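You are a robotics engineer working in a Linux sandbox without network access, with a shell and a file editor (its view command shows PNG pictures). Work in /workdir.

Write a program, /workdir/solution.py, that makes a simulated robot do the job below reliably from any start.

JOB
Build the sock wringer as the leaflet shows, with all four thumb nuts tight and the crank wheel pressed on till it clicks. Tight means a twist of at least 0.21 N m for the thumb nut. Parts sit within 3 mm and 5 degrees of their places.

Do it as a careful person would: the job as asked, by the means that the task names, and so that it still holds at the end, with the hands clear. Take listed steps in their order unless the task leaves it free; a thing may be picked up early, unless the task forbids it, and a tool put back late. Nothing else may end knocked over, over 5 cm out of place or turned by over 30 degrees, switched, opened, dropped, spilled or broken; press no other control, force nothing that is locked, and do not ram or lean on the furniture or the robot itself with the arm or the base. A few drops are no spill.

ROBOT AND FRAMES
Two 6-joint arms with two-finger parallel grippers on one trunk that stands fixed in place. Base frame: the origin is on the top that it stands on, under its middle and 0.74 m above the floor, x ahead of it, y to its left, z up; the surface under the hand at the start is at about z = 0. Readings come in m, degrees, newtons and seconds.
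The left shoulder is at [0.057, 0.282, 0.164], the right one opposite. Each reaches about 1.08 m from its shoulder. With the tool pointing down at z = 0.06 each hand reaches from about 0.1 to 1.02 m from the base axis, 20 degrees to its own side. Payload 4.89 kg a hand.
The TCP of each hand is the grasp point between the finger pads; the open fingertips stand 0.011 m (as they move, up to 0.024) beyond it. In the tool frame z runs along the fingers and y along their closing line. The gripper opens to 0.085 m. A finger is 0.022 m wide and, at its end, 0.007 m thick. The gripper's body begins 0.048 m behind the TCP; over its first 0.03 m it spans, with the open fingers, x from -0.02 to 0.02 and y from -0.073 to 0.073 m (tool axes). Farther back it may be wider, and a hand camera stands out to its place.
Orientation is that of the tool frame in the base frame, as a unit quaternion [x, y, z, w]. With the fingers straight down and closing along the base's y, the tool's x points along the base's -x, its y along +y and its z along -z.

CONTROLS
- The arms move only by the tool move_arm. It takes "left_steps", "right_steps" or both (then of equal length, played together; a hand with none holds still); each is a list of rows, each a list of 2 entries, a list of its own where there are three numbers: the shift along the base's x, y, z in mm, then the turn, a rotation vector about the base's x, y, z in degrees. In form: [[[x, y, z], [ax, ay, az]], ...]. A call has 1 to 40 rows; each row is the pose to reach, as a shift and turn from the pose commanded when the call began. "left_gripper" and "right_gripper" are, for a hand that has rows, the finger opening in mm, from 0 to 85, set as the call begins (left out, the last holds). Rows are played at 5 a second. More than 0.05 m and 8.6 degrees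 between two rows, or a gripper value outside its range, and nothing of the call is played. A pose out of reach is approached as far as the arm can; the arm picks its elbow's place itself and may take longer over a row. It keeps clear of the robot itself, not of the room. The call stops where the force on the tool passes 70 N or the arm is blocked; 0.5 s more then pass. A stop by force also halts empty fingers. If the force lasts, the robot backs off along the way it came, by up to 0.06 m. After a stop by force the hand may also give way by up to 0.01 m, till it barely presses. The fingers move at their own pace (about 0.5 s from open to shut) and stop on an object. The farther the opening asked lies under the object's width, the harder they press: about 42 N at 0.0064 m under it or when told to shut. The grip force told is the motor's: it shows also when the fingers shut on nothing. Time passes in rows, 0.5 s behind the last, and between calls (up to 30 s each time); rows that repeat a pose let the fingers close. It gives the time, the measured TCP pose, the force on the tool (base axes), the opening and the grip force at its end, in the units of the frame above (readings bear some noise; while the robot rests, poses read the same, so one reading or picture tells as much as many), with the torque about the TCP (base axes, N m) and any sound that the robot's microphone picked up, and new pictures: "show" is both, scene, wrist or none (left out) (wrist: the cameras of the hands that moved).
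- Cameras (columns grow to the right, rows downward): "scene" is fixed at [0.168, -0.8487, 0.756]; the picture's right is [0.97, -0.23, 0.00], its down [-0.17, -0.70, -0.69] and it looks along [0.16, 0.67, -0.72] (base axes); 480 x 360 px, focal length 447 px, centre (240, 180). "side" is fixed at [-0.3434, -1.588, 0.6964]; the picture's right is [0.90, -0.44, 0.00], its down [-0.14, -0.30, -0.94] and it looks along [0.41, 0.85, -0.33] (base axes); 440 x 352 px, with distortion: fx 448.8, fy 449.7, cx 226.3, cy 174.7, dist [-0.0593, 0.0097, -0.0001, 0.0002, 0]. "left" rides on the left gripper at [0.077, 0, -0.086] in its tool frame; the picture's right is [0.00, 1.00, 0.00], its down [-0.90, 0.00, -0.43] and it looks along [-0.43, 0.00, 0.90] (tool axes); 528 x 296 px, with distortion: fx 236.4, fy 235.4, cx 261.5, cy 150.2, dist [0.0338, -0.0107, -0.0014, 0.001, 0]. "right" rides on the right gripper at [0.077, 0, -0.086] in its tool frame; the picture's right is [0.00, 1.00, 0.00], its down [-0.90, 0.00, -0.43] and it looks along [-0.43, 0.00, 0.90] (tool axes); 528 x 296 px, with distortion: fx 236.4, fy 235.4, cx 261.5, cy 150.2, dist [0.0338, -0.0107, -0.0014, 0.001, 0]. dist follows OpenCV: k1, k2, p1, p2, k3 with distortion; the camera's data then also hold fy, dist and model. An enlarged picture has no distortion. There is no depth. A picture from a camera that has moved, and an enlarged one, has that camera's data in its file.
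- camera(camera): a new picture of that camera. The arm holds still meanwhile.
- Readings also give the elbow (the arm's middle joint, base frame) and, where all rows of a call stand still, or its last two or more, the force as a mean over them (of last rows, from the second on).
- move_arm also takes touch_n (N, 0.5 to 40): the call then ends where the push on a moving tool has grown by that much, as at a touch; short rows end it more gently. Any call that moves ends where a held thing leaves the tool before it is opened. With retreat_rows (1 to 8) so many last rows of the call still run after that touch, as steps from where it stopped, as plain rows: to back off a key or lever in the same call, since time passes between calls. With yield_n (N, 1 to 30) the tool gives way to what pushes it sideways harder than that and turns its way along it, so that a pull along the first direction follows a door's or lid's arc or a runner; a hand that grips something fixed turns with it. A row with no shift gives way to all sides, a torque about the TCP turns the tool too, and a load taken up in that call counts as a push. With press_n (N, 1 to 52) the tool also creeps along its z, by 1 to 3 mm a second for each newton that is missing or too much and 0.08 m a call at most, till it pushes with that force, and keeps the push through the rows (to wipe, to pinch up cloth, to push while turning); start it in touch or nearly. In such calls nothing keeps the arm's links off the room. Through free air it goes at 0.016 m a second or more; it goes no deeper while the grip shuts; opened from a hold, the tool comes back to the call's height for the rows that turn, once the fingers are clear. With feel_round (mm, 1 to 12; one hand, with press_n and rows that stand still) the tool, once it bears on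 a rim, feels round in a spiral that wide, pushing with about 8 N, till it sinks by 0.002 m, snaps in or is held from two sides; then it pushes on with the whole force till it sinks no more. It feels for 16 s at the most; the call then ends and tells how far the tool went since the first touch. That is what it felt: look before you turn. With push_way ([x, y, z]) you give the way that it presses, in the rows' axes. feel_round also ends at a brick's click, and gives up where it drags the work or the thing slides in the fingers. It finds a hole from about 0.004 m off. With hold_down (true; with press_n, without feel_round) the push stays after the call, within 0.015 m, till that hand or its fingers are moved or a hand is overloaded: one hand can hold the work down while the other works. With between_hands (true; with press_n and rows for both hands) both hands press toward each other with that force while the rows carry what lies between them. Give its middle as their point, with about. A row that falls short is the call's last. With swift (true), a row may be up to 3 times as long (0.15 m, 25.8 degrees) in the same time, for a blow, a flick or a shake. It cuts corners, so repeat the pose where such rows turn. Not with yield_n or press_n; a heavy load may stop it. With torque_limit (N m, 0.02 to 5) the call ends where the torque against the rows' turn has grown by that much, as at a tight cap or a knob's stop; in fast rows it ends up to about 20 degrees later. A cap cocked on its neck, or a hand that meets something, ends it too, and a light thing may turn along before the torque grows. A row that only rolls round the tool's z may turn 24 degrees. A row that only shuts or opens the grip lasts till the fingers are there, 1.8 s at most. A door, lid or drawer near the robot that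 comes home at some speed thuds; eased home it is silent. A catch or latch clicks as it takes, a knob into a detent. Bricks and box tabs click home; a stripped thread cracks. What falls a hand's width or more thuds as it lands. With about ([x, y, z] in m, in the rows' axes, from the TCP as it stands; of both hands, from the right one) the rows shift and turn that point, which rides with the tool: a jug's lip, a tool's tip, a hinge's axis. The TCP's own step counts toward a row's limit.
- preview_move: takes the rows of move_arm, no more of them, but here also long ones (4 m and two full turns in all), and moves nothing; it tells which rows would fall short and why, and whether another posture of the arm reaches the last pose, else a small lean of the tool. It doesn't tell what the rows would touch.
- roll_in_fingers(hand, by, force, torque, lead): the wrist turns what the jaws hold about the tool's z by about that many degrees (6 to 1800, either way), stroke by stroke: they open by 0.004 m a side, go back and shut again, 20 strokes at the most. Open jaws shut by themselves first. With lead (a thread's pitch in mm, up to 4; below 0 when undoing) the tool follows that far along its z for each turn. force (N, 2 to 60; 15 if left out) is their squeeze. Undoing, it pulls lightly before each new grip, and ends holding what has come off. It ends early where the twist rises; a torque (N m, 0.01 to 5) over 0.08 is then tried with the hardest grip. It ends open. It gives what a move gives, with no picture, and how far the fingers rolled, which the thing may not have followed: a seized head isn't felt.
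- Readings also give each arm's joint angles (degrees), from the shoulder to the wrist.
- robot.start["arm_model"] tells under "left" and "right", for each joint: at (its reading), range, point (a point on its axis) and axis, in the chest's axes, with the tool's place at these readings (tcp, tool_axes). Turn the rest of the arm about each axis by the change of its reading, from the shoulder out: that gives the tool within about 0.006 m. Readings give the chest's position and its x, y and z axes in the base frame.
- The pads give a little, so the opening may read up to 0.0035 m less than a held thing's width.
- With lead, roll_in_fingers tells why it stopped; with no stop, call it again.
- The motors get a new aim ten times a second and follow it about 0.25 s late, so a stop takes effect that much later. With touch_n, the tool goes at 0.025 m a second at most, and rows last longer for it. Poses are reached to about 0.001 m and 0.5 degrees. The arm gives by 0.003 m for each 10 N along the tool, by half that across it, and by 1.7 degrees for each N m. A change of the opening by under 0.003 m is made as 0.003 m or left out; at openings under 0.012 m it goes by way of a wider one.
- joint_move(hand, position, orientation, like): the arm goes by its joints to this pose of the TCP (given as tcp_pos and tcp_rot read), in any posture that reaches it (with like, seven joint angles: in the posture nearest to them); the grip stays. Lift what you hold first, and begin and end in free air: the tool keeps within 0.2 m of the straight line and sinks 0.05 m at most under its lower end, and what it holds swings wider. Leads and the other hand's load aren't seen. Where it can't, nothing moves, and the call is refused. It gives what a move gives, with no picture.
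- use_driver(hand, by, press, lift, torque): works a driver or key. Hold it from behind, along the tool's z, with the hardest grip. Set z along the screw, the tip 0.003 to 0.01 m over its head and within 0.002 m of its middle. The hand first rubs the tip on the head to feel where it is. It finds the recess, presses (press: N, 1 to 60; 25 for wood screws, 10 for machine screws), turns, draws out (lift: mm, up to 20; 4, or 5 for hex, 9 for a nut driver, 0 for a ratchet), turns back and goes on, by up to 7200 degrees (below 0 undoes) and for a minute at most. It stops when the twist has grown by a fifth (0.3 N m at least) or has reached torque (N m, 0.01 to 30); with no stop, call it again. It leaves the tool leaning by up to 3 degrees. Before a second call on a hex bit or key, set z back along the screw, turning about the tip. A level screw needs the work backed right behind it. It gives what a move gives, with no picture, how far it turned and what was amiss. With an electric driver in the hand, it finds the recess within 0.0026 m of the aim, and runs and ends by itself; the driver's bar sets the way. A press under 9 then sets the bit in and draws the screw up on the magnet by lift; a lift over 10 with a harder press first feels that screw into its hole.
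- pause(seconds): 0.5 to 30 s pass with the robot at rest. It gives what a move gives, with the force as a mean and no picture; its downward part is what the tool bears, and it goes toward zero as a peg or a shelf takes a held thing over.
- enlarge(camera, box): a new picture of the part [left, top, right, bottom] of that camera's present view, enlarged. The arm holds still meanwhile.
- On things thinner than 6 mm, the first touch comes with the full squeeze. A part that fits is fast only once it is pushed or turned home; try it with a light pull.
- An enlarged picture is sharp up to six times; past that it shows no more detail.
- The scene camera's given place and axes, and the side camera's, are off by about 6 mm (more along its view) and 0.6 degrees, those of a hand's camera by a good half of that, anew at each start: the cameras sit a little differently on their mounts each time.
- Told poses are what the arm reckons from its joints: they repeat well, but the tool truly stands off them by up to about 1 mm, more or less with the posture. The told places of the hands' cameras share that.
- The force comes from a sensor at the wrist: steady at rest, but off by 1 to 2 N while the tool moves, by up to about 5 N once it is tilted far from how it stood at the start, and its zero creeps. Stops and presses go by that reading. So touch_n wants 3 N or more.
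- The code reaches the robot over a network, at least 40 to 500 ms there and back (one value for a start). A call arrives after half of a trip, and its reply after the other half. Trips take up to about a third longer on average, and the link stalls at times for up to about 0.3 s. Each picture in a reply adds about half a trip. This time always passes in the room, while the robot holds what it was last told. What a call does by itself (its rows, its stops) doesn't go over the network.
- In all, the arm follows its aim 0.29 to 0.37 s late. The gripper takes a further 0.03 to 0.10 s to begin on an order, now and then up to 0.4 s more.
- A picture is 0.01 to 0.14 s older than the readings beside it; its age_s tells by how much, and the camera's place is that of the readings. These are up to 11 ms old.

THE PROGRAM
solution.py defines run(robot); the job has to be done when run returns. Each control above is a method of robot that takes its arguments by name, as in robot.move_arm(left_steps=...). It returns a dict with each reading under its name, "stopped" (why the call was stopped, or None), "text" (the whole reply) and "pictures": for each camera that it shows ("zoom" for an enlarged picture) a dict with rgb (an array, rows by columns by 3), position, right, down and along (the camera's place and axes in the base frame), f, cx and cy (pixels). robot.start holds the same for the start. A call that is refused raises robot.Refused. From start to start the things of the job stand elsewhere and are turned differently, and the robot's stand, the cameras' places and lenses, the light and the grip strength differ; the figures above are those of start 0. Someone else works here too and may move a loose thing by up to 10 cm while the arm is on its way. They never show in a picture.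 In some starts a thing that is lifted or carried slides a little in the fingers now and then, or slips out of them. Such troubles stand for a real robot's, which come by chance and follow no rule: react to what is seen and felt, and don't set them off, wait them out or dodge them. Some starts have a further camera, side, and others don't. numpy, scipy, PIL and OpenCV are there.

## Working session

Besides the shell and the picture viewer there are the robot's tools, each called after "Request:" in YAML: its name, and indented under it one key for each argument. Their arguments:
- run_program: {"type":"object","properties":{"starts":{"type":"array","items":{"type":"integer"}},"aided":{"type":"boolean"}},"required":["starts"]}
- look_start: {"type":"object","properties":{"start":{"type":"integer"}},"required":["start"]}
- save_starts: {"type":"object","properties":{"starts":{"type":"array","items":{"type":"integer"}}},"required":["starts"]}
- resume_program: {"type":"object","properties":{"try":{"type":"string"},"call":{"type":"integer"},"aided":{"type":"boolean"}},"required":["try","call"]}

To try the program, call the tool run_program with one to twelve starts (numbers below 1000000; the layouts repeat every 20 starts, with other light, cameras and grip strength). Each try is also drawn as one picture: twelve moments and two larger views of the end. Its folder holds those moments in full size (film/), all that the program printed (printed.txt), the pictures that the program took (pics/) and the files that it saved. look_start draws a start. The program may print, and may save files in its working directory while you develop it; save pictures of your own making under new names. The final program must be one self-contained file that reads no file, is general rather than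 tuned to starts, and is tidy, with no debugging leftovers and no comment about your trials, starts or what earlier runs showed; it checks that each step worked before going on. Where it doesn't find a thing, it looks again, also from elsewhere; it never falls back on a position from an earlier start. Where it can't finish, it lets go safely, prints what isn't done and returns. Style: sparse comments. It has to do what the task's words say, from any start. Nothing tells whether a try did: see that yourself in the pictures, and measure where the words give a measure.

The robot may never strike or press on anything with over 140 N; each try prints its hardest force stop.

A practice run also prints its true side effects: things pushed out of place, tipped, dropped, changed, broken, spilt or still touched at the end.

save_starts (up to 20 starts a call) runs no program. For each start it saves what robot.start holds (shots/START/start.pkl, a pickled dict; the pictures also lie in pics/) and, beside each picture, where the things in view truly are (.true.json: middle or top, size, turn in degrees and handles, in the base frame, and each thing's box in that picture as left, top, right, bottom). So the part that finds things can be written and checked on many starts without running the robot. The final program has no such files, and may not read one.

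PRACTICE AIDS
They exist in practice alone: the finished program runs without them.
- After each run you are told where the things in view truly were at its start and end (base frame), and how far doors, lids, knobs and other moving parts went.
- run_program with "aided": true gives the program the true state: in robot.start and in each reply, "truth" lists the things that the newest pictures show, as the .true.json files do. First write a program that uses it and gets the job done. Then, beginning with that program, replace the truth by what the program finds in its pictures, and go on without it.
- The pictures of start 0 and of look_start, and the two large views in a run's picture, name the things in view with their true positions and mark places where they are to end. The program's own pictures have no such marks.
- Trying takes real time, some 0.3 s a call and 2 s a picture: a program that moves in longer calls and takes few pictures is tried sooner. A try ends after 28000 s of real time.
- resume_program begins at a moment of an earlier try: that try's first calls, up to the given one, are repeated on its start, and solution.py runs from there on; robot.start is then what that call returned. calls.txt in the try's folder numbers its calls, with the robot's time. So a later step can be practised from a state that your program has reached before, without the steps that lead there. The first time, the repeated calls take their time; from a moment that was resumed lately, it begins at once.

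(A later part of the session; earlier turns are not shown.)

```bash
cd /workdir; cat src/h_job.py
```

```text
# ---------------------------------------------------------------- the job

def seats(places, z, R=np.eye(4)):
    return [placed(R, np.array([x, y, z]) * MM) for x, y in places]


def crank_seat(outward):
    """The crank's place, handle down, on the shaft end that points this way."""
    return frame(np.cross(outward, -EZ), outward, (113 * outward + 83 * EZ) * MM)


ENDS = [(-STUD_X, 0), (STUD_X, 0)]
STUDS = [(-STUD_X, -STUD_Y), (STUD_X, STUD_Y), (-STUD_X, STUD_Y), (STUD_X, -STUD_Y)]
ACROSS, ALONG = turn(EZ, 90), turn(EY, 90)
STEPS = [("drip tray", "tray", seats([(0, 0)], 21)),
         ("lower blocks", "block", seats(ENDS, 34.5, ACROSS)),
         ("lower roller", "lower roller", seats([(0, 0)], 46, ALONG)),
         ("upper blocks", "block", seats(ENDS, 71.5, ACROSS)),
         ("drive roller", "drive roller", seats([(0, 0)], 83, ALONG)),
         ("keeper plates", "plate", seats(ENDS, 95, ACROSS)),
         ("springs", "spring", seats(STUDS, 108)),
         ("top bridge", "bridge", seats([(0, 0)], 121)),
         ("thumb nuts", "nut", seats(STUDS, 133.5)),
         ("crank wheel", "crank", [crank_seat(EX), crank_seat(-EX)])]
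# Parts that no stud guides: how high over its seat each gets a last look, and how far it may be off (mm).
UNGUIDED = {"tray": (9, 2.0), "lower roller": (28, 1.2), "drive roller": (28, 1.2)}
# How a part may be put down on its way to standing upright; from a slant it tips the rest of the way.
STANCES = {"block": [turn(axis, degrees) for axis in (EX, EY) for degrees in (90, -90)],
           "plate": [turn(EX, 90)], "spring": [turn(EY, 90)], "nut": [turn(EY, 90), turn(EY, 60)],
           "crank": [turn(EY, 50) @ turn(EZ, spin) for spin in range(0, 360, 45)]}
NUT_TORQUE, PLAY = 0.3, 2.5 * MM


def density(part):
    return float(np.clip(0.16 / part.shape.reach, 2.4, 6))


class Job(Bench):
    """Takes the parts one by one and fits them."""

    def vacant(self, name, places):
        seated = [t for t in self.things if t.seat is not None]
        if name == "crank":
            shafts = [t.seat[:3, 2] for t in seated if t.name == "drive roller"]
            places = [seat for seat in places if all(seat[:3, 2] @ shaft > 0 for shaft in shafts)]
        return [seat for seat in places if all(distance(seat, t.seat) > 0.005 for t in seated)]

    @property
    def clicked(self):
        return any(not t.loose for t in self.named("crank")) and any("click" in s or "snap" in s for s in self.sounds)

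    def undone(self):
        return [step for step in STEPS if self.vacant(*step[1:])] + [("crank's click", None, [])] * (not self.clicked)

    # -------------------------------------------------------- choosing

    def goals(self, name, places):
        options = [(seat, 0.0) for seat in self.vacant(name, places)]
        if name == "drive roller":
            ways = [places[0], places[0] @ turn(EY, 180)]
            efforts = [min(20.0, self.crank_effort(seat[:3, 2])) for seat in ways]
            options = [(seat, effort - min(efforts)) for seat, effort in zip(ways, efforts)]
        goals = []
        for seat, cost in options:
            way, rise, lean = -EZ, ABOVE - apply(seat, SHAPES[name].cloud)[:, 2].min(), 40 if "roller" in name else 15
            if name == "crank":
                way, rise, lean = -(self.base.pose @ seat)[:3, 2], 0.03, 62
            goals += [Target(self.base.pose @ seat @ same, way, rise, seat @ same, cost, lean) for same in likenesses(name)]
        return goals

    def crank_effort(self, outward):
        """How hard it will be to press the crank onto the finished wringer from this side."""
        things = [t for t in self.things if not t.loose]
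        things += [Thing(name, self.base.pose @ seat) for _, name, places in STEPS[:-1] for seat in places]
        seat = crank_seat(outward)
        crank = Thing("crank", self.base.pose @ seat)
        planner, target = Planner(self.arms.values(), crank, things, []), Target(crank.pose, -crank.pose[:3, 2], 0.03, seat)
        usable = [g for g in grasps("crank") if tilt(g.pose) < 62 and tilt(crank.pose @ g.pose) < 47]
        return planner.pressing()[0] + min(planner.putting(arm, crank.pose @ g.pose, g.width, target)[0] + tilt(g.pose) / 30
                                           + 3 * (arm.side > 0) for arm in self.arms.values() for g in usable[::2])

    def stagings(self, part, stances, upright):
        """Targets on free spots, from where the part is taken anew."""
        targets = []
        for (rank, spot), stance in itertools.product(enumerate(self.spots(part)), stances):
            no_gain = not upright and angle(stance[2, :3], part.pose[2, :3]) < 30
            if not no_gain or np.linalg.norm(spot - part.pose[:3, 3]) > 0.05:
                for yaw in range(0, 360, 30):
                    T = resting(part.shape, turn(EZ, yaw) @ stance, *spot[:2], self.ground(*spot[:2]))
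                    cost = 2.5 + 0.15 * rank + 3 * no_gain * ("moved" in part.setbacks)
                    targets.append(Target(T, -EZ, 0.05, cost=cost, upright=upright))
        return targets

    def choose(self, parts, goals):
        """The part that is easiest to bring to one of the goals, with its first move."""
        name, options = parts[0].name, []
        planners = [Planner(self.arms.values(), part, self.things, goals) for part in parts]
        uprights = [ALONG] if "roller" in name else [same for same in likenesses(name) if same[0, 0] > 0.99]
        for stances, good_enough in ((None, 3.5), (uprights, np.inf), (STANCES.get(name, []), np.inf)):
            for planner in planners:
                targets = goals if stances is None else self.stagings(planner.part, stances, stances is uprights)
                options.append((planner.part, planner.transfer(planner.part.pose, targets)))
            options = [option for option in options if option[1]]
            if any(move.cost < good_enough for _, move in options):
                break
        return min(options, key=lambda option: option[1].cost, default=(None, None))

    # -------------------------------------------------------- taking

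    def approach(self, part, move, goals):
        """Brings a hand over a part and makes sure of its pose. Gives the move that suits it then."""
        arm, views = move.arm, []
        self.park(arm.other)
        grasp = part.pose @ move.grasp.pose
        over = placed(aligning(grasp[:3, 2], -EZ) @ grasp, grasp[:3, 3] + max(0.13, move.lift + 0.03) * EZ)
        for T in sorted([over @ shift(y=side * 0.08) for side in (1, -1)], key=lambda T: distance(T, arm.pose)):
            if not views:
                with suppress(Blocked):
                    self.travel(arm, T, move.opening)
                    views.append(arm.look(part.corners(0.008), density(part)))
        for _ in range(4):
            grasp = part.pose @ move.grasp.pose
            self.travel(arm, grasp @ shift(z=-HOVER), move.opening, [grasp])
            views.append(arm.look(part.corners(0.008), density(part)))
            if not self.inspect(part, views):
                self.things.remove(part)
                raise Failure(f"the {part.name} is not where it was")
            for _ in range(10):
                _, move = self.choose([part], goals)
                if move is None or move.arm is not arm:
                    return None
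                grasp = part.pose @ move.grasp.pose
                if twist(grasp, arm.pose) > 40 or arm.reaches(grasp):
                    break
                part.refused.append((arm, grasp))
            if distance(grasp @ shift(z=-HOVER), arm.pose) < 0.03 and twist(grasp, arm.pose) < 16:
                return move
        return None

    def take(self, part, move):
        arm, grasp, width = move.arm, part.pose @ move.grasp.pose, move.grasp.width
        arm.go(grasp @ shift(z=-HOVER), move.opening)
        arm.align(grasp @ shift(z=-0.045))
        if arm.probe(0.045 * grasp[:3, 2], 7, 4 * MM):
            arm.withdraw(move.opening, 0.08)
            raise Failure(f"the hand met something on its way to the {part.name}")
        arm.grip(width - (0.003 if part.name == "tray" else 0.008))
        if abs(arm.opening - width + MM) > 3.5 * MM:
            arm.withdraw(move.opening)
            raise Failure(f"the {part.name} was not gripped")
        arm.held, arm.hold, arm.taken = part, inv(arm.pose) @ part.pose, (arm.aim, move)
        if move.lift <= LIFT:
            lifted = moved(arm.aim, LIFT * EZ)
            arm.follow([lifted, lifted @ shift(z=-0.045)], speed=0.4)
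        elif arm.probe(move.lift * EZ, 12, 3 * MM):
            raise Failure(f"the {part.name} is stuck")

    def check_hold(self, arm):
        """Measures how the part sits in the fingers, for it may have slid."""
        part, (_, move) = arm.held, arm.taken
        if arm.opening < move.grasp.width - 5 * MM:
            raise Failure(f"the {part.name} slipped out")
        view = arm.look(part.corners(0.01), 1.5 * density(part))
        tool = arm.pose
        best = fit(part.shape, part.pose, [view], (), (1.2, 0.7, 0.5), stiffness((0.3, 0.3, 0.15), (0.2, 0.5, 0.2), tool))
        least = best.support + 0.1
        for down, degrees in itertools.product((0, 0.004, 0.008), (0, -7, 7)):
            start = nudged(part.pose, np.r_[-down * EZ, np.radians(degrees) * tool[:3, 1]])
            slid = fit(part.shape, start, [view], prior=stiffness((1.5, 0.3, 4), (0.3, 6, 0.3), tool))
            if slid.support > least:
                best, least = slid, slid.support
        if best.support < 0.25 or distance(best.pose, part.pose) > 0.008 or twist(best.pose, part.pose) > 12:
            raise Failure(f"the {part.name} has slid too far in the fingers")
        part.pose, arm.hold = best.pose, inv(tool) @ best.pose

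    # -------------------------------------------------------- putting

    def aim_at(self, arm, target, short):
        """Measures the hold and the base, and lines the part up `short` metres before its target."""
        self.check_hold(arm)
        if target.final:
            self.sight_base(arm.look(self.base.corners(0.005), 2.4))
            target.pose = self.base.pose @ target.seat
        arm.align(moved(target.pose @ inv(arm.hold), -short * target.way))

    @staticmethod
    def left_to_go(arm, target):
        return float((target.pose - arm.held.pose)[:3, 3] @ target.way)

    def put(self, move):
        """Carries the held part to its target and lets go of it there."""
        arm, part, target = move.arm, move.arm.held, move.target
        seat_it = {"nut": self.screw, "crank": self.slip_on}.get(part.name, self.thread)
        if part.name in UNGUIDED or not target.final:
            seat_it = self.lay
        T = target.pose @ inv(arm.hold)
        self.travel(arm, moved(T, -target.rise * target.way), then=[T])
        for _ in range(3):
            self.aim_at(arm, target, target.rise)
            if seat_it(move):
                break
            arm.go(moved(arm.aim, (self.left_to_go(arm, target) - target.rise) * target.way), speed=0.3)
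        else:
            raise Failure(f"the {part.name} did not go into its place")
        arm.withdraw(move.release)
        part.pose, part.seat = levelled(part.name, target.pose), target.seat
        part.refused.clear()
        if target.final:
            self.verify(arm, part)

    def lay(self, move):
        arm, target = move.arm, move.target
        short = UNGUIDED[arm.held.name][0] * MM if target.final else 0.008
        if not arm.probe((self.left_to_go(arm, target) - short) * target.way, 10, 4 * MM):
            if target.final:
                self.aim_at(arm, target, short)
            arm.probe((short + 0.003) * target.way, 4)
        return self.left_to_go(arm, target) < (2 if target.final else 5) * MM

    def thread(self, move):
        """Lowers a part over its studs, feeling round wherever it catches."""
        arm, target = move.arm, move.target
        for yaw in (0, 0, 0, 0.7, -1.4, 0.7):
            if yaw:
                arm.go(placed(turn(EZ, yaw) @ arm.aim, arm.aim[:3, 3] + MM * EZ))
            arm.probe((self.left_to_go(arm, target) - (move.drop or -0.003)) * target.way, 5, 3 * MM)
            if self.left_to_go(arm, target) < move.drop + 2.5 * MM:
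                return True
            on_tips = apply(arm.held.pose, arm.held.shape.cloud)[:, 2].min() > (LEDGE + 4) * MM
            arm.press(target.way, 7, feel_round=4 if on_tips else 2)
        return False

    def screw(self, move):
        """Sets a nut on its stud and turns it down till it is tight."""
        arm, target, part, hold = move.arm, move.target, move.arm.held, move.arm.hold
        arm.probe((self.left_to_go(arm, target) - 0.002) * target.way, 4, 1.5 * MM)
        arm.press(target.way, 5, feel_round=3)
        left, axis = self.left_to_go(arm, target), part.pose[:3, 3]
        if not 3.5 * MM < left < 7.5 * MM:
            return False
        for _ in range(7):
            degrees, tight = arm.roll(1800, NUT_TORQUE)
            left -= degrees / 360 * MM
            if tight and left < 2 * MM:
                return True
            if tight:
                break
            upright = aligning(part.pose[:3, 2], EZ) @ part.pose
            arm.align(placed(upright, (*axis[:2], target.pose[2, 3] + max(left, 0))) @ inv(hold))
        for _ in range(5):
            if arm.opening > move.grasp.width + 2 * MM:
                arm.roll(-1800, 1.5 * NUT_TORQUE)
        if arm.opening > move.grasp.width + 2 * MM:
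            arm.withdraw(move.release)
        else:
            arm.probe(0.02 * EZ, 8)
        raise Failure("the nut did not run down its thread")

    def slip_on(self, move):
        """Slides the crank onto the shaft as far as it goes freely."""
        arm, target = move.arm, move.target
        self.sounds.clear()
        for _ in range(3):
            arm.probe((self.left_to_go(arm, target) + 0.004) * target.way, 6, 1.5 * MM)
            if self.left_to_go(arm, target) < 3 * MM:
                return True
            arm.press(target.way, 8, feel_round=4)
        return False

    def steady(self, arm, T):
        """Takes hold of the wringer by the bridge's handle."""
        self.travel(arm, T @ shift(z=-0.06), 0.03, [T])
        arm.engaged = True
        if arm.probe(0.06 * T[:3, 2], 8, 4 * MM) and distance(arm.pose, T) > 0.005:
            raise Failure("the hand met something on its way to the bridge")
        arm.grip(0)

    def press_crank(self):
        """Presses on the wheel's face till it clicks, while the other hand holds the wringer."""
        crank = self.named("crank")[0]
        _, arm, press, grasp, hold = Planner(self.arms.values(), crank, self.things, []).pressing()
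        if arm is None:
            raise Failure("no way to press the crank was found")
        way = -crank.pose[:3, 2]
        self.steady(arm.other, hold)
        self.travel(arm, moved(press, -0.01 * way) @ shift(z=-0.06), PRESS_OPENING, [press])
        arm.engaged = True
        if arm.probe(0.06 * press[:3, 2], 8, 4 * MM):
            raise Failure("the hand met something on its way to the crank")
        if not arm.probe(0.022 * way, 6):
            self.things.remove(crank)
            raise Failure("the crank is off its shaft")
        for force in (30, 45, 52, 52, 52):
            if not self.clicked and distance(arm.pose, press) < 0.018:
                arm.press(way, force)
        slid = (arm.pose - press)[:3, 3] * (1, 1, 0)
        self.move_base(moved(self.base.pose, slid - PLAY * way))
        arm.go(moved(arm.aim, -0.024 * way), speed=0.15)
        arm.align(moved(press, slid - 0.01 * way))
        if not self.clicked:
            raise Failure("the crank did not click")
        self.centre_roller(arm, moved(grasp, slid), way)
        arm.other.withdraw(0.03, 0.06)

    def centre_roller(self, arm, grasp, way):
        """The press has pushed the drive roller to the end of its play: draws it back by the wheel."""
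        arm.grip(0.068)
        if not arm.probe((grasp - arm.aim)[:3, 3], 6, 3 * MM):
            arm.grip(0.05)
            arm.probe(-PLAY * way, 6, 0.6 * MM)
        arm.withdraw(0.068)

    def verify(self, arm, part):
        """Looks whether a part sits in its seat; if not, it counts as loose again."""
        view = arm.look(part.corners(0.02), density(part))
        if part.name in UNGUIDED:
            self.sight_base(view)
        fitted = refine(KINDS[part.name], part.pose, [view], self.others(part), thorough=True)
        off = np.abs((fitted.pose - part.pose)[:3, 3] @ self.base.pose[:3, :3]) / MM
        lean = angle(fitted.pose[:3, 2], part.pose[:3, 2])
        slack = 1 + 0.3 * part.setbacks.count("seat")
        if part.name in UNGUIDED:
            wrong = off[0] > UNGUIDED[part.name][1] * slack or off[1] > 2.5 or off[2] > 3 or lean > 2 * slack
        else:
            wrong = off.max() > (12 if part.name == "crank" else 5) * slack
        if wrong and fitted.support > 0.55:
            part.pose, part.seat = levelled(part.name, fitted.pose), None
            part.setbacks.append("seat")

    # -------------------------------------------------------- setbacks

    def put_back(self, arm):
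        """Empties a hand: what it still holds goes back to where it was taken."""
        part, (origin, move) = arm.held, arm.taken
        if arm.opening < move.grasp.width - 5 * MM:
            self.things.remove(part)
            return arm.withdraw(move.opening, 0.06)
        rise = max(move.lift, 0.04)
        try:
            if np.linalg.norm((arm.pose - origin)[:2, 3]) > 0.002:
                self.travel(arm, moved(origin, rise * EZ))
        finally:
            arm.probe((origin[2, 3] - arm.aim[2, 3] - 0.003) * EZ, 5, 3 * MM)
            arm.withdraw(move.opening)

    def free_hands(self):
        for arm in self.arms.values():
            with suppress(Failure):
                if arm.engaged:
                    arm.withdraw(max(arm.opening, 0.03), 0.06)
        for arm in self.arms.values():
            with suppress(Failure):
                if arm.held:
                    self.put_back(arm)

    def recover(self, spot):
        """Empties the hands, then looks over the wringer and the spot where something went wrong."""
        self.free_hands()
        with suppress(Failure):
            view = self.look_over(self.base.pose[:3, 3])
            self.find_base(view)
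            self.update([view, self.look_over(spot)])

    def advance(self, name, places):
        """Takes one part a move further."""
        if not any(t.loose for t in self.named(name)):
            self.search([name], STATIONS + FURTHER)
        parts, goals = [t for t in self.named(name) if t.loose], self.goals(name, places)
        part, move = self.choose([t for t in parts if "seat" in t.setbacks] or parts, goals)
        if move is None:
            raise Failure(f"no way to take the {name} was found" if parts else f"no {name} was found")
        self.spot, arm = part.pose[:3, 3], move.arm
        try:
            move = self.approach(part, move, goals)
            if move:
                self.take(part, move)
                self.put(move)
        except Blocked:
            part.setbacks.append(arm)
            raise

    def build(self):
        self.survey()
        tries = collections.Counter()
        while self.undone():
            title, name, places = self.undone()[0]
            tries[title] += 1
            if tries[title] > 6 + 4 * len(places):
                raise Failure(f"the {title} could not be fitted")
            self.spot = self.base.pose[:3, 3]
            try:
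                self.advance(name, places) if name else self.press_crank()
            except Failure:
                self.recover(self.spot)

    def finish(self):
        self.free_hands()
        for arm in self.arms.values():
            with suppress(Failure):
                self.park(arm)


def run(robot):
    job = Job(robot)
    try:
        job.build()
    except Failure as trouble:
        print(f"Stopped: {trouble}. Not done: {', '.join(step[0] for step in job.undone())}.")
    job.finish()
```

```bash
cd /workdir; cat dev/hooks.py dev/config.py dev/build.py; cat dev/t45.py; cat dev/lib.py
```

```text
# ---- development hooks (not part of the final program)
import pickle, time, sys, os, traceback, warnings
warnings.filterwarnings("ignore",message="Gimbal")
np.set_printoptions(precision=4,suppress=True,linewidth=200)
_LOG=open('log.txt','a'); _S=dict(calls=0,t=0.0,views=0,job=None,depth=0)
def log(*a):
    _LOG.write('%4d %6.1f '%(_S['calls'],_S['t'])+'  '*_S['depth']+' '.join(str(x) for x in a)+'\n'); _LOG.flush()
def show(T): return '%s ypr%s'%(np.round(T[:3,3]*1000,1),np.round(Rotation.from_matrix(T[:3,:3]).as_euler('ZYX',degrees=True),1))
def diff(A,B,axes=None):
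    R=np.eye(3) if axes is None else axes[:3,:3]
    return 'd%s r%s'%(np.round((A[:3,3]-B[:3,3])@R*1000,2),np.round(np.degrees(rotvec(A@inv(B)))@R,2))
_SN={id(s):n for n,s in SHAPES.items()}
class _Robot:
    def __init__(s,r): s.r=r; s.start=r.start; s.Refused=r.Refused
    def __getattr__(s,n):
        f=getattr(s.r,n)
        def g(**k):
            try: r=f(**k)
            except s.r.Refused as e: log('REFUSED',n,e); raise
            _S['calls']+=1; _S['t']=r.get('time_s',_S['t'])
            if n=='preview_move':
                if 'short' in r['text']: log('preview',r['text'][:300])
            elif n not in('enlarge','camera') and not (n=='pause' and k['seconds']==0.5 and not r['stopped'] and 'sound' not in r['text']):
                h=k.get('hand') or ('left' if 'left_steps' in k else 'right')
                opts={a:(b if not isinstance(b,float) else round(b,2)) for a,b in k.items() if 'steps' not in a}
                if n!='move_arm' or r['stopped'] or 'out of reach' in r['text'] or set(opts)-{h+'_gripper'} or opts and opts[h+'_gripper']<r[h+'_opening']*1000-1:
                    log('>',n,h,len(k.get(h+'_steps',[])),opts,'p',np.round(np.array(r[h+'_tcp_pos'])*1000,1),'F',r[h+'_wrist_force'],'M',r[h+'_wrist_torque'],'o',r[h+'_opening'],r[h+'_grasp_force'],'|',(r['stopped'] or '').replace('the force on the tool changed by as much as was asked','TOUCH').replace('; the commanded pose now lies on the row\'s line, as far along as the tool got','').replace('; the commanded pose is now the measured one',' (M)').replace('stopped in ','').replace(' hand)',')'))
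                if _S['job'] and any(a.engaged for a in _S['job'].arms.values()):
                    o='left' if h=='right' else 'right'; log('   other p',np.round(np.array(r[o+'_tcp_pos'])*1000,1),'F',r[o+'_wrist_force'],'M',r[o+'_wrist_torque'],r[o+'_grasp_force'])
                extra=[l for l in r['text'].split('\n') if not any(l.startswith(p) for p in ('time_s','left_','right_','chest','stopped','truth','left joints','right joints'))]
                if extra: log('  text:',' / '.join(extra)[:500])
            return r
        return g
def _brief(x):
    if isinstance(x,Thing): return x.name+show(x.pose)
    if isinstance(x,Arm): return x.name
    if isinstance(x,Move): return 'Move(%s w%.0f o%.0f rel%.0f drop%.0f cost%.2f %s lean%.0f at %s)'%(x.arm.name,x.grasp.width*1000,x.opening*1000,x.release*1000,x.drop*1000,x.cost,'final' if x.target.final else 'stage',tilt(x.target.pose@x.grasp.pose),show(x.target.pose))
    if isinstance(x,Fit): return 'Fit(%.2f/%.2f n%d %s)'%(x.support,x.colour,x.count,show(x.pose))
    if isinstance(x,np.ndarray) and x.shape==(4,4): return show(x)
    if isinstance(x,(tuple,list)): return '['+', '.join(_brief(y) for y in x)+']' if x and isinstance(x[0],(Thing,Fit,str)) else '..'
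    if isinstance(x,(str,float,int,bool,np.bool_)) or x is None: return str(x)
    return '.'
def _trace(cls,name,enter=True):
    f=getattr(cls,name)
    def g(self,*a,**k):
        if enter: log(name,*map(_brief,a)); _S['depth']+=1
        t=time.process_time()
        try: r=f(self,*a,**k)
        except Failure as e: log('!!',name,type(e).__name__,e); raise
        finally:
            if enter: _S['depth']-=1
        if not enter or r is not None: log(name,'->',_brief(r),'%.1fs'%(time.process_time()-t))
        return r
    setattr(cls,name,g)
if QUICK:
    def _screw(self,move):
        arm,target=move.arm,move.target
        arm.probe((self.left_to_go(arm,target)-0.002)*target.way,4,1.5*MM); arm.press(target.way,5,feel_round=3)
        left=self.left_to_go(arm,target); log('nut left %.1f'%(left*1000))
        if not 3.5*MM<left<7.5*MM: return False
        target.seat=moved(target.seat,0.0045*EZ); target.pose=moved(target.pose,0.0045*EZ); return True
    Job.screw=_screw
for _n in TRACE_IN:
    if hasattr(Job,_n): _trace(Job,_n)
for _n in TRACE_OUT:
    if hasattr(Job,_n): _trace(Job,_n,False)
_travel=Bench.travel
def _t(self,arm,T,*a,**k):
    try: return _travel(self,arm,T,*a,**k)
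    except Failure as e: log('!! travel',arm.name,show(T),e); raise
Bench.travel=_t
def _state(job):
    return dict(things=[(t.name,t.pose,t.seat) for t in job.things],arms={n:dict(mount=a.mount,aim=a.aim,hold=a.hold,held=job.things.index(a.held) if a.held in job.things else None) for n,a in job.arms.items()},
                readings={k:v for k,v in job.arms['left'].readings.items() if k not in('pictures','truth')},calls=_S['calls'])
_look=Arm.look
def _l(self,points,density):
    v=_look(self,points,density); _S['views']+=1; v.index=_S['views']; os.makedirs('v',exist_ok=True)
    pickle.dump(dict(png=cv2.imencode('.png',v.rgb)[1],f=v.f,centre=v.centre,told=v.pose@inv(self.mount),arm=self.name,tool=self.pose,opening=self.opening,state=_state(_S['job']),why=sys._getframe(1).f_code.co_name),open('v/%03d.pkl'%v.index,'wb'))
    return v
Arm.look=_l
_fit=fit
def fit(shape,start,views,*a,**k):
    r=_fit(shape,start,views,*a,**k); who=sys._getframe(1).f_code.co_name
    if who not in ('refine','find_pads','<genexpr>','settled','<listcomp>') and not (who=='check_hold' and 'prior' in k):
        tool=inv(inv(views[-1].covers[0][1])) if 'hold' in who else None
        log('fit',who,_SN.get(id(shape),'stack'),[v.index for v in views],'sup %.2f n%d'%(r.support,r.count),diff(r.pose,start,tool))
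    return r
_ch=Job.check_hold
def _c(self,arm):
    T=arm.held.pose; _ch(self,arm); log('hold',diff(arm.held.pose,T,arm.pose))
Job.check_hold=_c
_refine=refine
def refine(kind,T,views,others,*a,**k):
    r=_refine(kind,T,views,others,*a,**k); who=sys._getframe(1).f_code.co_name
    if who!='detect': log('refine',who,_SN[id(kind.shape)],[v.index for v in views],_brief(r),diff(r.pose,T))
    return r
_detect=detect
def detect(name,views,*a,**k):
    t=time.process_time(); r=_detect(name,views,*a,**k); log('detect',name,[v.index for v in views],'%.1fs'%(time.process_time()-t),_brief(r)); return r
_find_pads=find_pads
def find_pads(view,tool):
    f=_find_pads(view,tool); log('pads',diff(inv(view.pose)@tool@inv(f.pose)@view.pose,np.eye(4)),round(f.support,2)); return f
_init=Job.__init__
def _i(self,robot):
    if RESUME:
        st=pickle.load(open(RESUME,'rb')); first=pickle.load(open(os.path.dirname(RESUME)+'/start.pkl','rb')); now=robot.start
        robot.start=first; _init(self,robot); rd=self.arms['left'].readings; rd.update(st['readings']); rd.update({k:v for k,v in now.items() if k in st['readings']})
        self.things=[Thing(*t) for t in st['things']]; _S['calls']=st['calls']
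        for n,a in st['arms'].items():
            A=self.arms[n]; A.mount=a['mount']; A.aim=a.get('aim',A.pose); A.hold=a['hold']; A.held=None if a['held'] is None else self.things[a['held']]
        self.survey=lambda:None; pickle.dump(first,open('start.pkl','wb'))
    else:
        _init(self,robot); pickle.dump(robot.start,open('start.pkl','wb'))
    _S['job']=self
Job.__init__=_i
def checkpoint():
    if _S.get('saved')!=_S['calls']:
        _S['saved']=_S['calls']; pickle.dump(_state(_S['job']),open('cp%04d.pkl'%_S['calls'],'wb')); log('== checkpoint',_S['calls'])
def _cp(name):
    f=getattr(Job,name)
    def g(self,*a,**k):
        if not any(x.held for x in self.arms.values()): checkpoint()
        return f(self,*a,**k)
    setattr(Job,name,g)
for _n in CHECKPOINTS:
    if hasattr(Job,_n): _cp(_n)
_run=run
def run(robot):
    t=time.time()
    try: _run(_Robot(robot))
    except SystemExit: log('exit')
    except Exception as e:
        log(traceback.format_exc()); print('CRASH',repr(e),traceback.format_exc().split('\n')[-4].strip())
    if _S['job']: checkpoint()
    print('calls',_S['calls'],'sim %.0f real %.0f cpu %.0f'%(_S['t'],time.time()-t,time.process_time()))
_fin=Job.finish
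def _f(self):
    _fin(self)
    if not FINAL_LOOK or not self.named('base'): return
    with suppress(Failure):
        for t in self.named('crank'):
            if t.seat is not None:
                arm=self.arms['right']; out=t.pose[:3,2]
                for yaw in (90,-90):
                    R=turn(EZ,heading(out)+yaw)@DOWN
                    T=facing(arm,R,t.pose[:3,3]-0.02*out,0.3)
                    with suppress(Blocked):
                        self.travel(arm,T,0.085); v=arm.look(self.base.corners(0.03),3.5); self.sight_base(v)
                        for u in self.things:
                            if u.name in('crank','drive roller','lower roller','nut','tray') and u.seat is not None:
                                f=_refine(KINDS[u.name],u.pose,[v],self.others(u),thorough=True); log('END',u.name,'%.2f'%f.support,diff(f.pose,u.pose,self.base.pose))
                        break
        _fin(self)
Job.finish=_f
TRACE_IN=['advance','approach','take','put','screw','search','slip_on','press_crank','recover','put_back','verify']
TRACE_OUT=['choose','inspect','crank_effort']
CHECKPOINTS=['advance','press_crank','finish']
FINAL_LOOK=True
"""build.py [final] | [resume=path] [extra=file]"""
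import glob,sys
args=dict((a.split('=')+[1])[:2] for a in sys.argv[1:])
text='\n'.join(open(f).read() for f in sorted(glob.glob('/workdir/src/*.py')))
if 'final' not in args:
    if 'extra' in args: text+='\n'+open(args['extra']).read()
    text+='\nRESUME=%r\nQUICK=%r\n'%(args.get('resume'),'quick' in args)+open('/workdir/dev/config.py').read()+open('/workdir/dev/hooks.py').read()
compile(text,'solution.py','exec')
open('/workdir/solution.py','w').write(text)
print(len(text.split('\n')),'lines')
"""the survey's detection on recorded views"""
exec(open('/workdir/dev/lib.py').read())
for run in sys.argv[1:]:
    V=[rview(run,i)[0] for i in (3,4,5,6,7)]; B=Bench.__new__(Bench); B.things=[]; line=[]; t0=time.time()
    for name,kind in KINDS.items():
        vs=V[:1] if name=='leaflet' else V[1:]
        F=detect(name,vs,FAR_SIDE if name=='leaflet' else TABLE,(lambda x,y:0.) if name in FIXTURES else B.ground,B.others(),kind.count)
        for f in F:
            if believed(f,name): B.things.append(Thing(name,B.settled(name,f,vs,B.others())))
        line.append(name[:6]+':'+','.join('%s%d/%d'%('' if believed(f,name) else '!!',f.support*100,f.colour*100) for f in F))
    print(run,'%.0fs'%(time.time()-t0),' '.join(line),'MISSING',B.missing(),flush=True)
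    pickle.dump([(t.name,t.pose) for t in B.things],open(f'data/scene_{run}.pkl','wb'))
    sheet([cv2.resize(draw(v,B.others(),1,B.others()),None,fx=.5,fy=.5,interpolation=cv2.INTER_AREA) for v in V[1:]],f'pics/d{run}.png',2)
import glob,pickle,os,sys,time
os.environ.setdefault('OMP_NUM_THREADS','1');os.environ.setdefault('OPENBLAS_NUM_THREADS','1')
for _f in sorted(glob.glob('/workdir/src/*.py')): exec(compile(open(_f).read(),_f,'exec'))
from PIL import Image
np.set_printoptions(precision=4,suppress=True,linewidth=160)
def load(f): return pickle.load(open(f,'rb'))
def draw(view,items,scale=2,others=(),crop=None,gamma=0.8):
    im=cv2.resize(view.rgb,None,fx=scale,fy=scale,interpolation=cv2.INTER_CUBIC)
    im=(255*(im/255.)**gamma).astype('u1')
    for it in items:
        shape,T=it[:2]; col=it[2] if len(it)>2 else (0,255,255)
        _,px,n,w=view.outline(shape,T,[o for o in others if o[1] is not T])
        for p,nn in zip(px,n):
            q=(p+0.5)*scale-0.5; t=np.array([nn[1],-nn[0]])*1.5
            cv2.line(im,tuple(((q-t)*16).astype(int)),tuple(((q+t)*16).astype(int)),col,1,cv2.LINE_AA,4)
    return im
def sheet(ims,out,cols=2,labels=None):
    w=max(i.shape[1] for i in ims);h=max(i.shape[0] for i in ims)
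    W=np.zeros((h*((len(ims)+cols-1)//cols),w*cols,3),'u1')
    for k,im in enumerate(ims):
        im=np.ascontiguousarray(im)
        if labels: cv2.putText(im,str(labels[k]),(3,14),0,0.5,(255,255,0),1,cv2.LINE_AA)
        W[(k//cols)*h:(k//cols)*h+im.shape[0],(k%cols)*w:(k%cols)*w+im.shape[1]]=im
    Image.fromarray(W).save(out)
def show(T): return '%s ypr%s'%(np.round(T[:3,3]*1000,2),np.round(Rotation.from_matrix(T[:3,:3]).as_euler('ZYX',degrees=True),2))

def survey_views(s):
    S=load(f'/workdir/data/survey{s}.pkl')['views']; out=[]
    for i in range(0,24,6):
        r=S[i]['reading']; h=S[i]['hand']; T=pose(Rotation.from_quat(r[h+'_tcp_rot']).as_matrix(),r[h+'_tcp_pos'])
        out.append(View(S[i:i+6],np.eye(4),[(hand_shape(85,True),T)]))
    return out,S[0]['truth']
NAMES={'wringer base':'base','bearing block':'block','rubber spring':'spring','keeper plate':'plate','lower roller':'lower roller','drive roller':'drive roller','top bridge':'bridge','drip tray':'tray','thumb nut':'nut','crank wheel':'crank','roller board':'roller board'}
def rview(run,i,mount=None):
    """(view, record) of a recorded look"""
    d=load(glob.glob(f'/workdir/runs/{run}*/v/{i:03d}.pkl')[0]); v=View.__new__(View)
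    v.rgb=cv2.imdecode(d['png'],1); v.f=d['f']; v.centre=d['centre']; v.told=d['told']; v.blurs={}; v.index=i
    st=load(glob.glob(f'/workdir/runs/{run}*/start.pkl')[0]); a=d['arm']
    d['tool']=v.told@inv(inv(pose(Rotation.from_quat(st[a+'_tcp_rot']).as_matrix(),st[a+'_tcp_pos']))@camera_pose(st['pictures'][a]))
    v.pose=v.told@(d['state']['arms'][d['arm']]['mount'] if mount is None else mount); v.mount=sys.intern(d['arm']); v.covers=[(hand_shape(round(d['opening']/MM),True),d['tool'])]
    return v,d
def rothers(d): return [(SHAPES[n],T) for n,T,_ in d['state']['things']]
```

```bash
cd /workdir; grep -h "left the tool" runs/029_*/log.txt | cut -c1-420 | head -8; grep -h -A3 "left the tool" runs/029_start35/log.txt | cut -c1-260 | head -12; cat dev/sub.py; ls runs | tail -5
```

```text
 101  138.6     > move_arm left 7 {} p [445.1 228.7 116.7] F [-0.8, 0.1, 0.0] M [-0.01, -0.11, -0.01] o 0.01 0.2 | row 5 (left): the held thing left the tool (M)
 101  138.6     !! take Blocked stopped in row 5 (left hand): the held thing left the tool; the commanded pose is now the measured one
 101  138.6   !! advance Blocked stopped in row 5 (left hand): the held thing left the tool; the commanded pose is now the measured one
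 136  184.1     > move_arm left 11 {} p [439.9 131.9 159.3] F [-0.5, 0.1, 0.3] M [-0.02, -0.07, 0.0] o 0.0096 0.1 | row 5 (left): the held thing left the tool (M)
 136  184.1     !! travel left [396.2  11.5 199.1] ypr[-179.6    0.   179.9] stopped in row 5 (left hand): the held thing left the tool; the commanded pose is now the measured one
 136  184.1     !! put Blocked stopped in row 5 (left hand): the held thing left the tool; the commanded pose is now the measured one
 136  184.1   !! advance Blocked stopped in row 5 (left hand): the held thing left the tool; the commanded pose is now the measured one
 171  232.9     > move_arm left 14 {} p [395.4  11.5 199. ] F [-0.4, 0.3, 1.2] M [-0.03, -0.04, 0.01] o 0.0084 0.0 | row 14 (left): the held thing left the tool (M)
  64  104.3     > move_arm right 23 {} p [ 430.  -205.7  189.6] F [0.1, -0.3, -0.3] M [0.04, 0.01, 0.0] o 0.0517 0.0 | row 15 (right): the held thing left the tool (M)
  64  104.3     !! travel right [ 365.3 -112.4  174.5] ypr[ 176.6    0.1 -179.8] stopped in row 15 (right hand): the held thing left the tool; the commanded pose is now the measured one
  64  104.3     !! put Blocked stopped in row 15 (right hand): the held thing left the tool; the commanded pose is now the measured one
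  64  104.3   !! advance Blocked stopped in row 15 (right hand): the held thing left the tool; the commanded pose is now the measured one
  64  104.3 recover .
  64  104.3   put_back right
  66  111.6     > move_arm right 15 {'touch_n': 5} p [ 477.5 -383.9   28.9] F [-0.2, 0.2, 0.4] M [-0.04, -0.02, 0.01] o 0.0517 0.0 | 
def sub(p,*pairs):
    s=open(p).read()
    for a,b in pairs:
        assert s.count(a)==1,(p,a,s.count(a)); s=s.replace(a,b)
    open(p,'w').write(s)
028_start8
029_start22
029_start31
029_start35
029_start38
```

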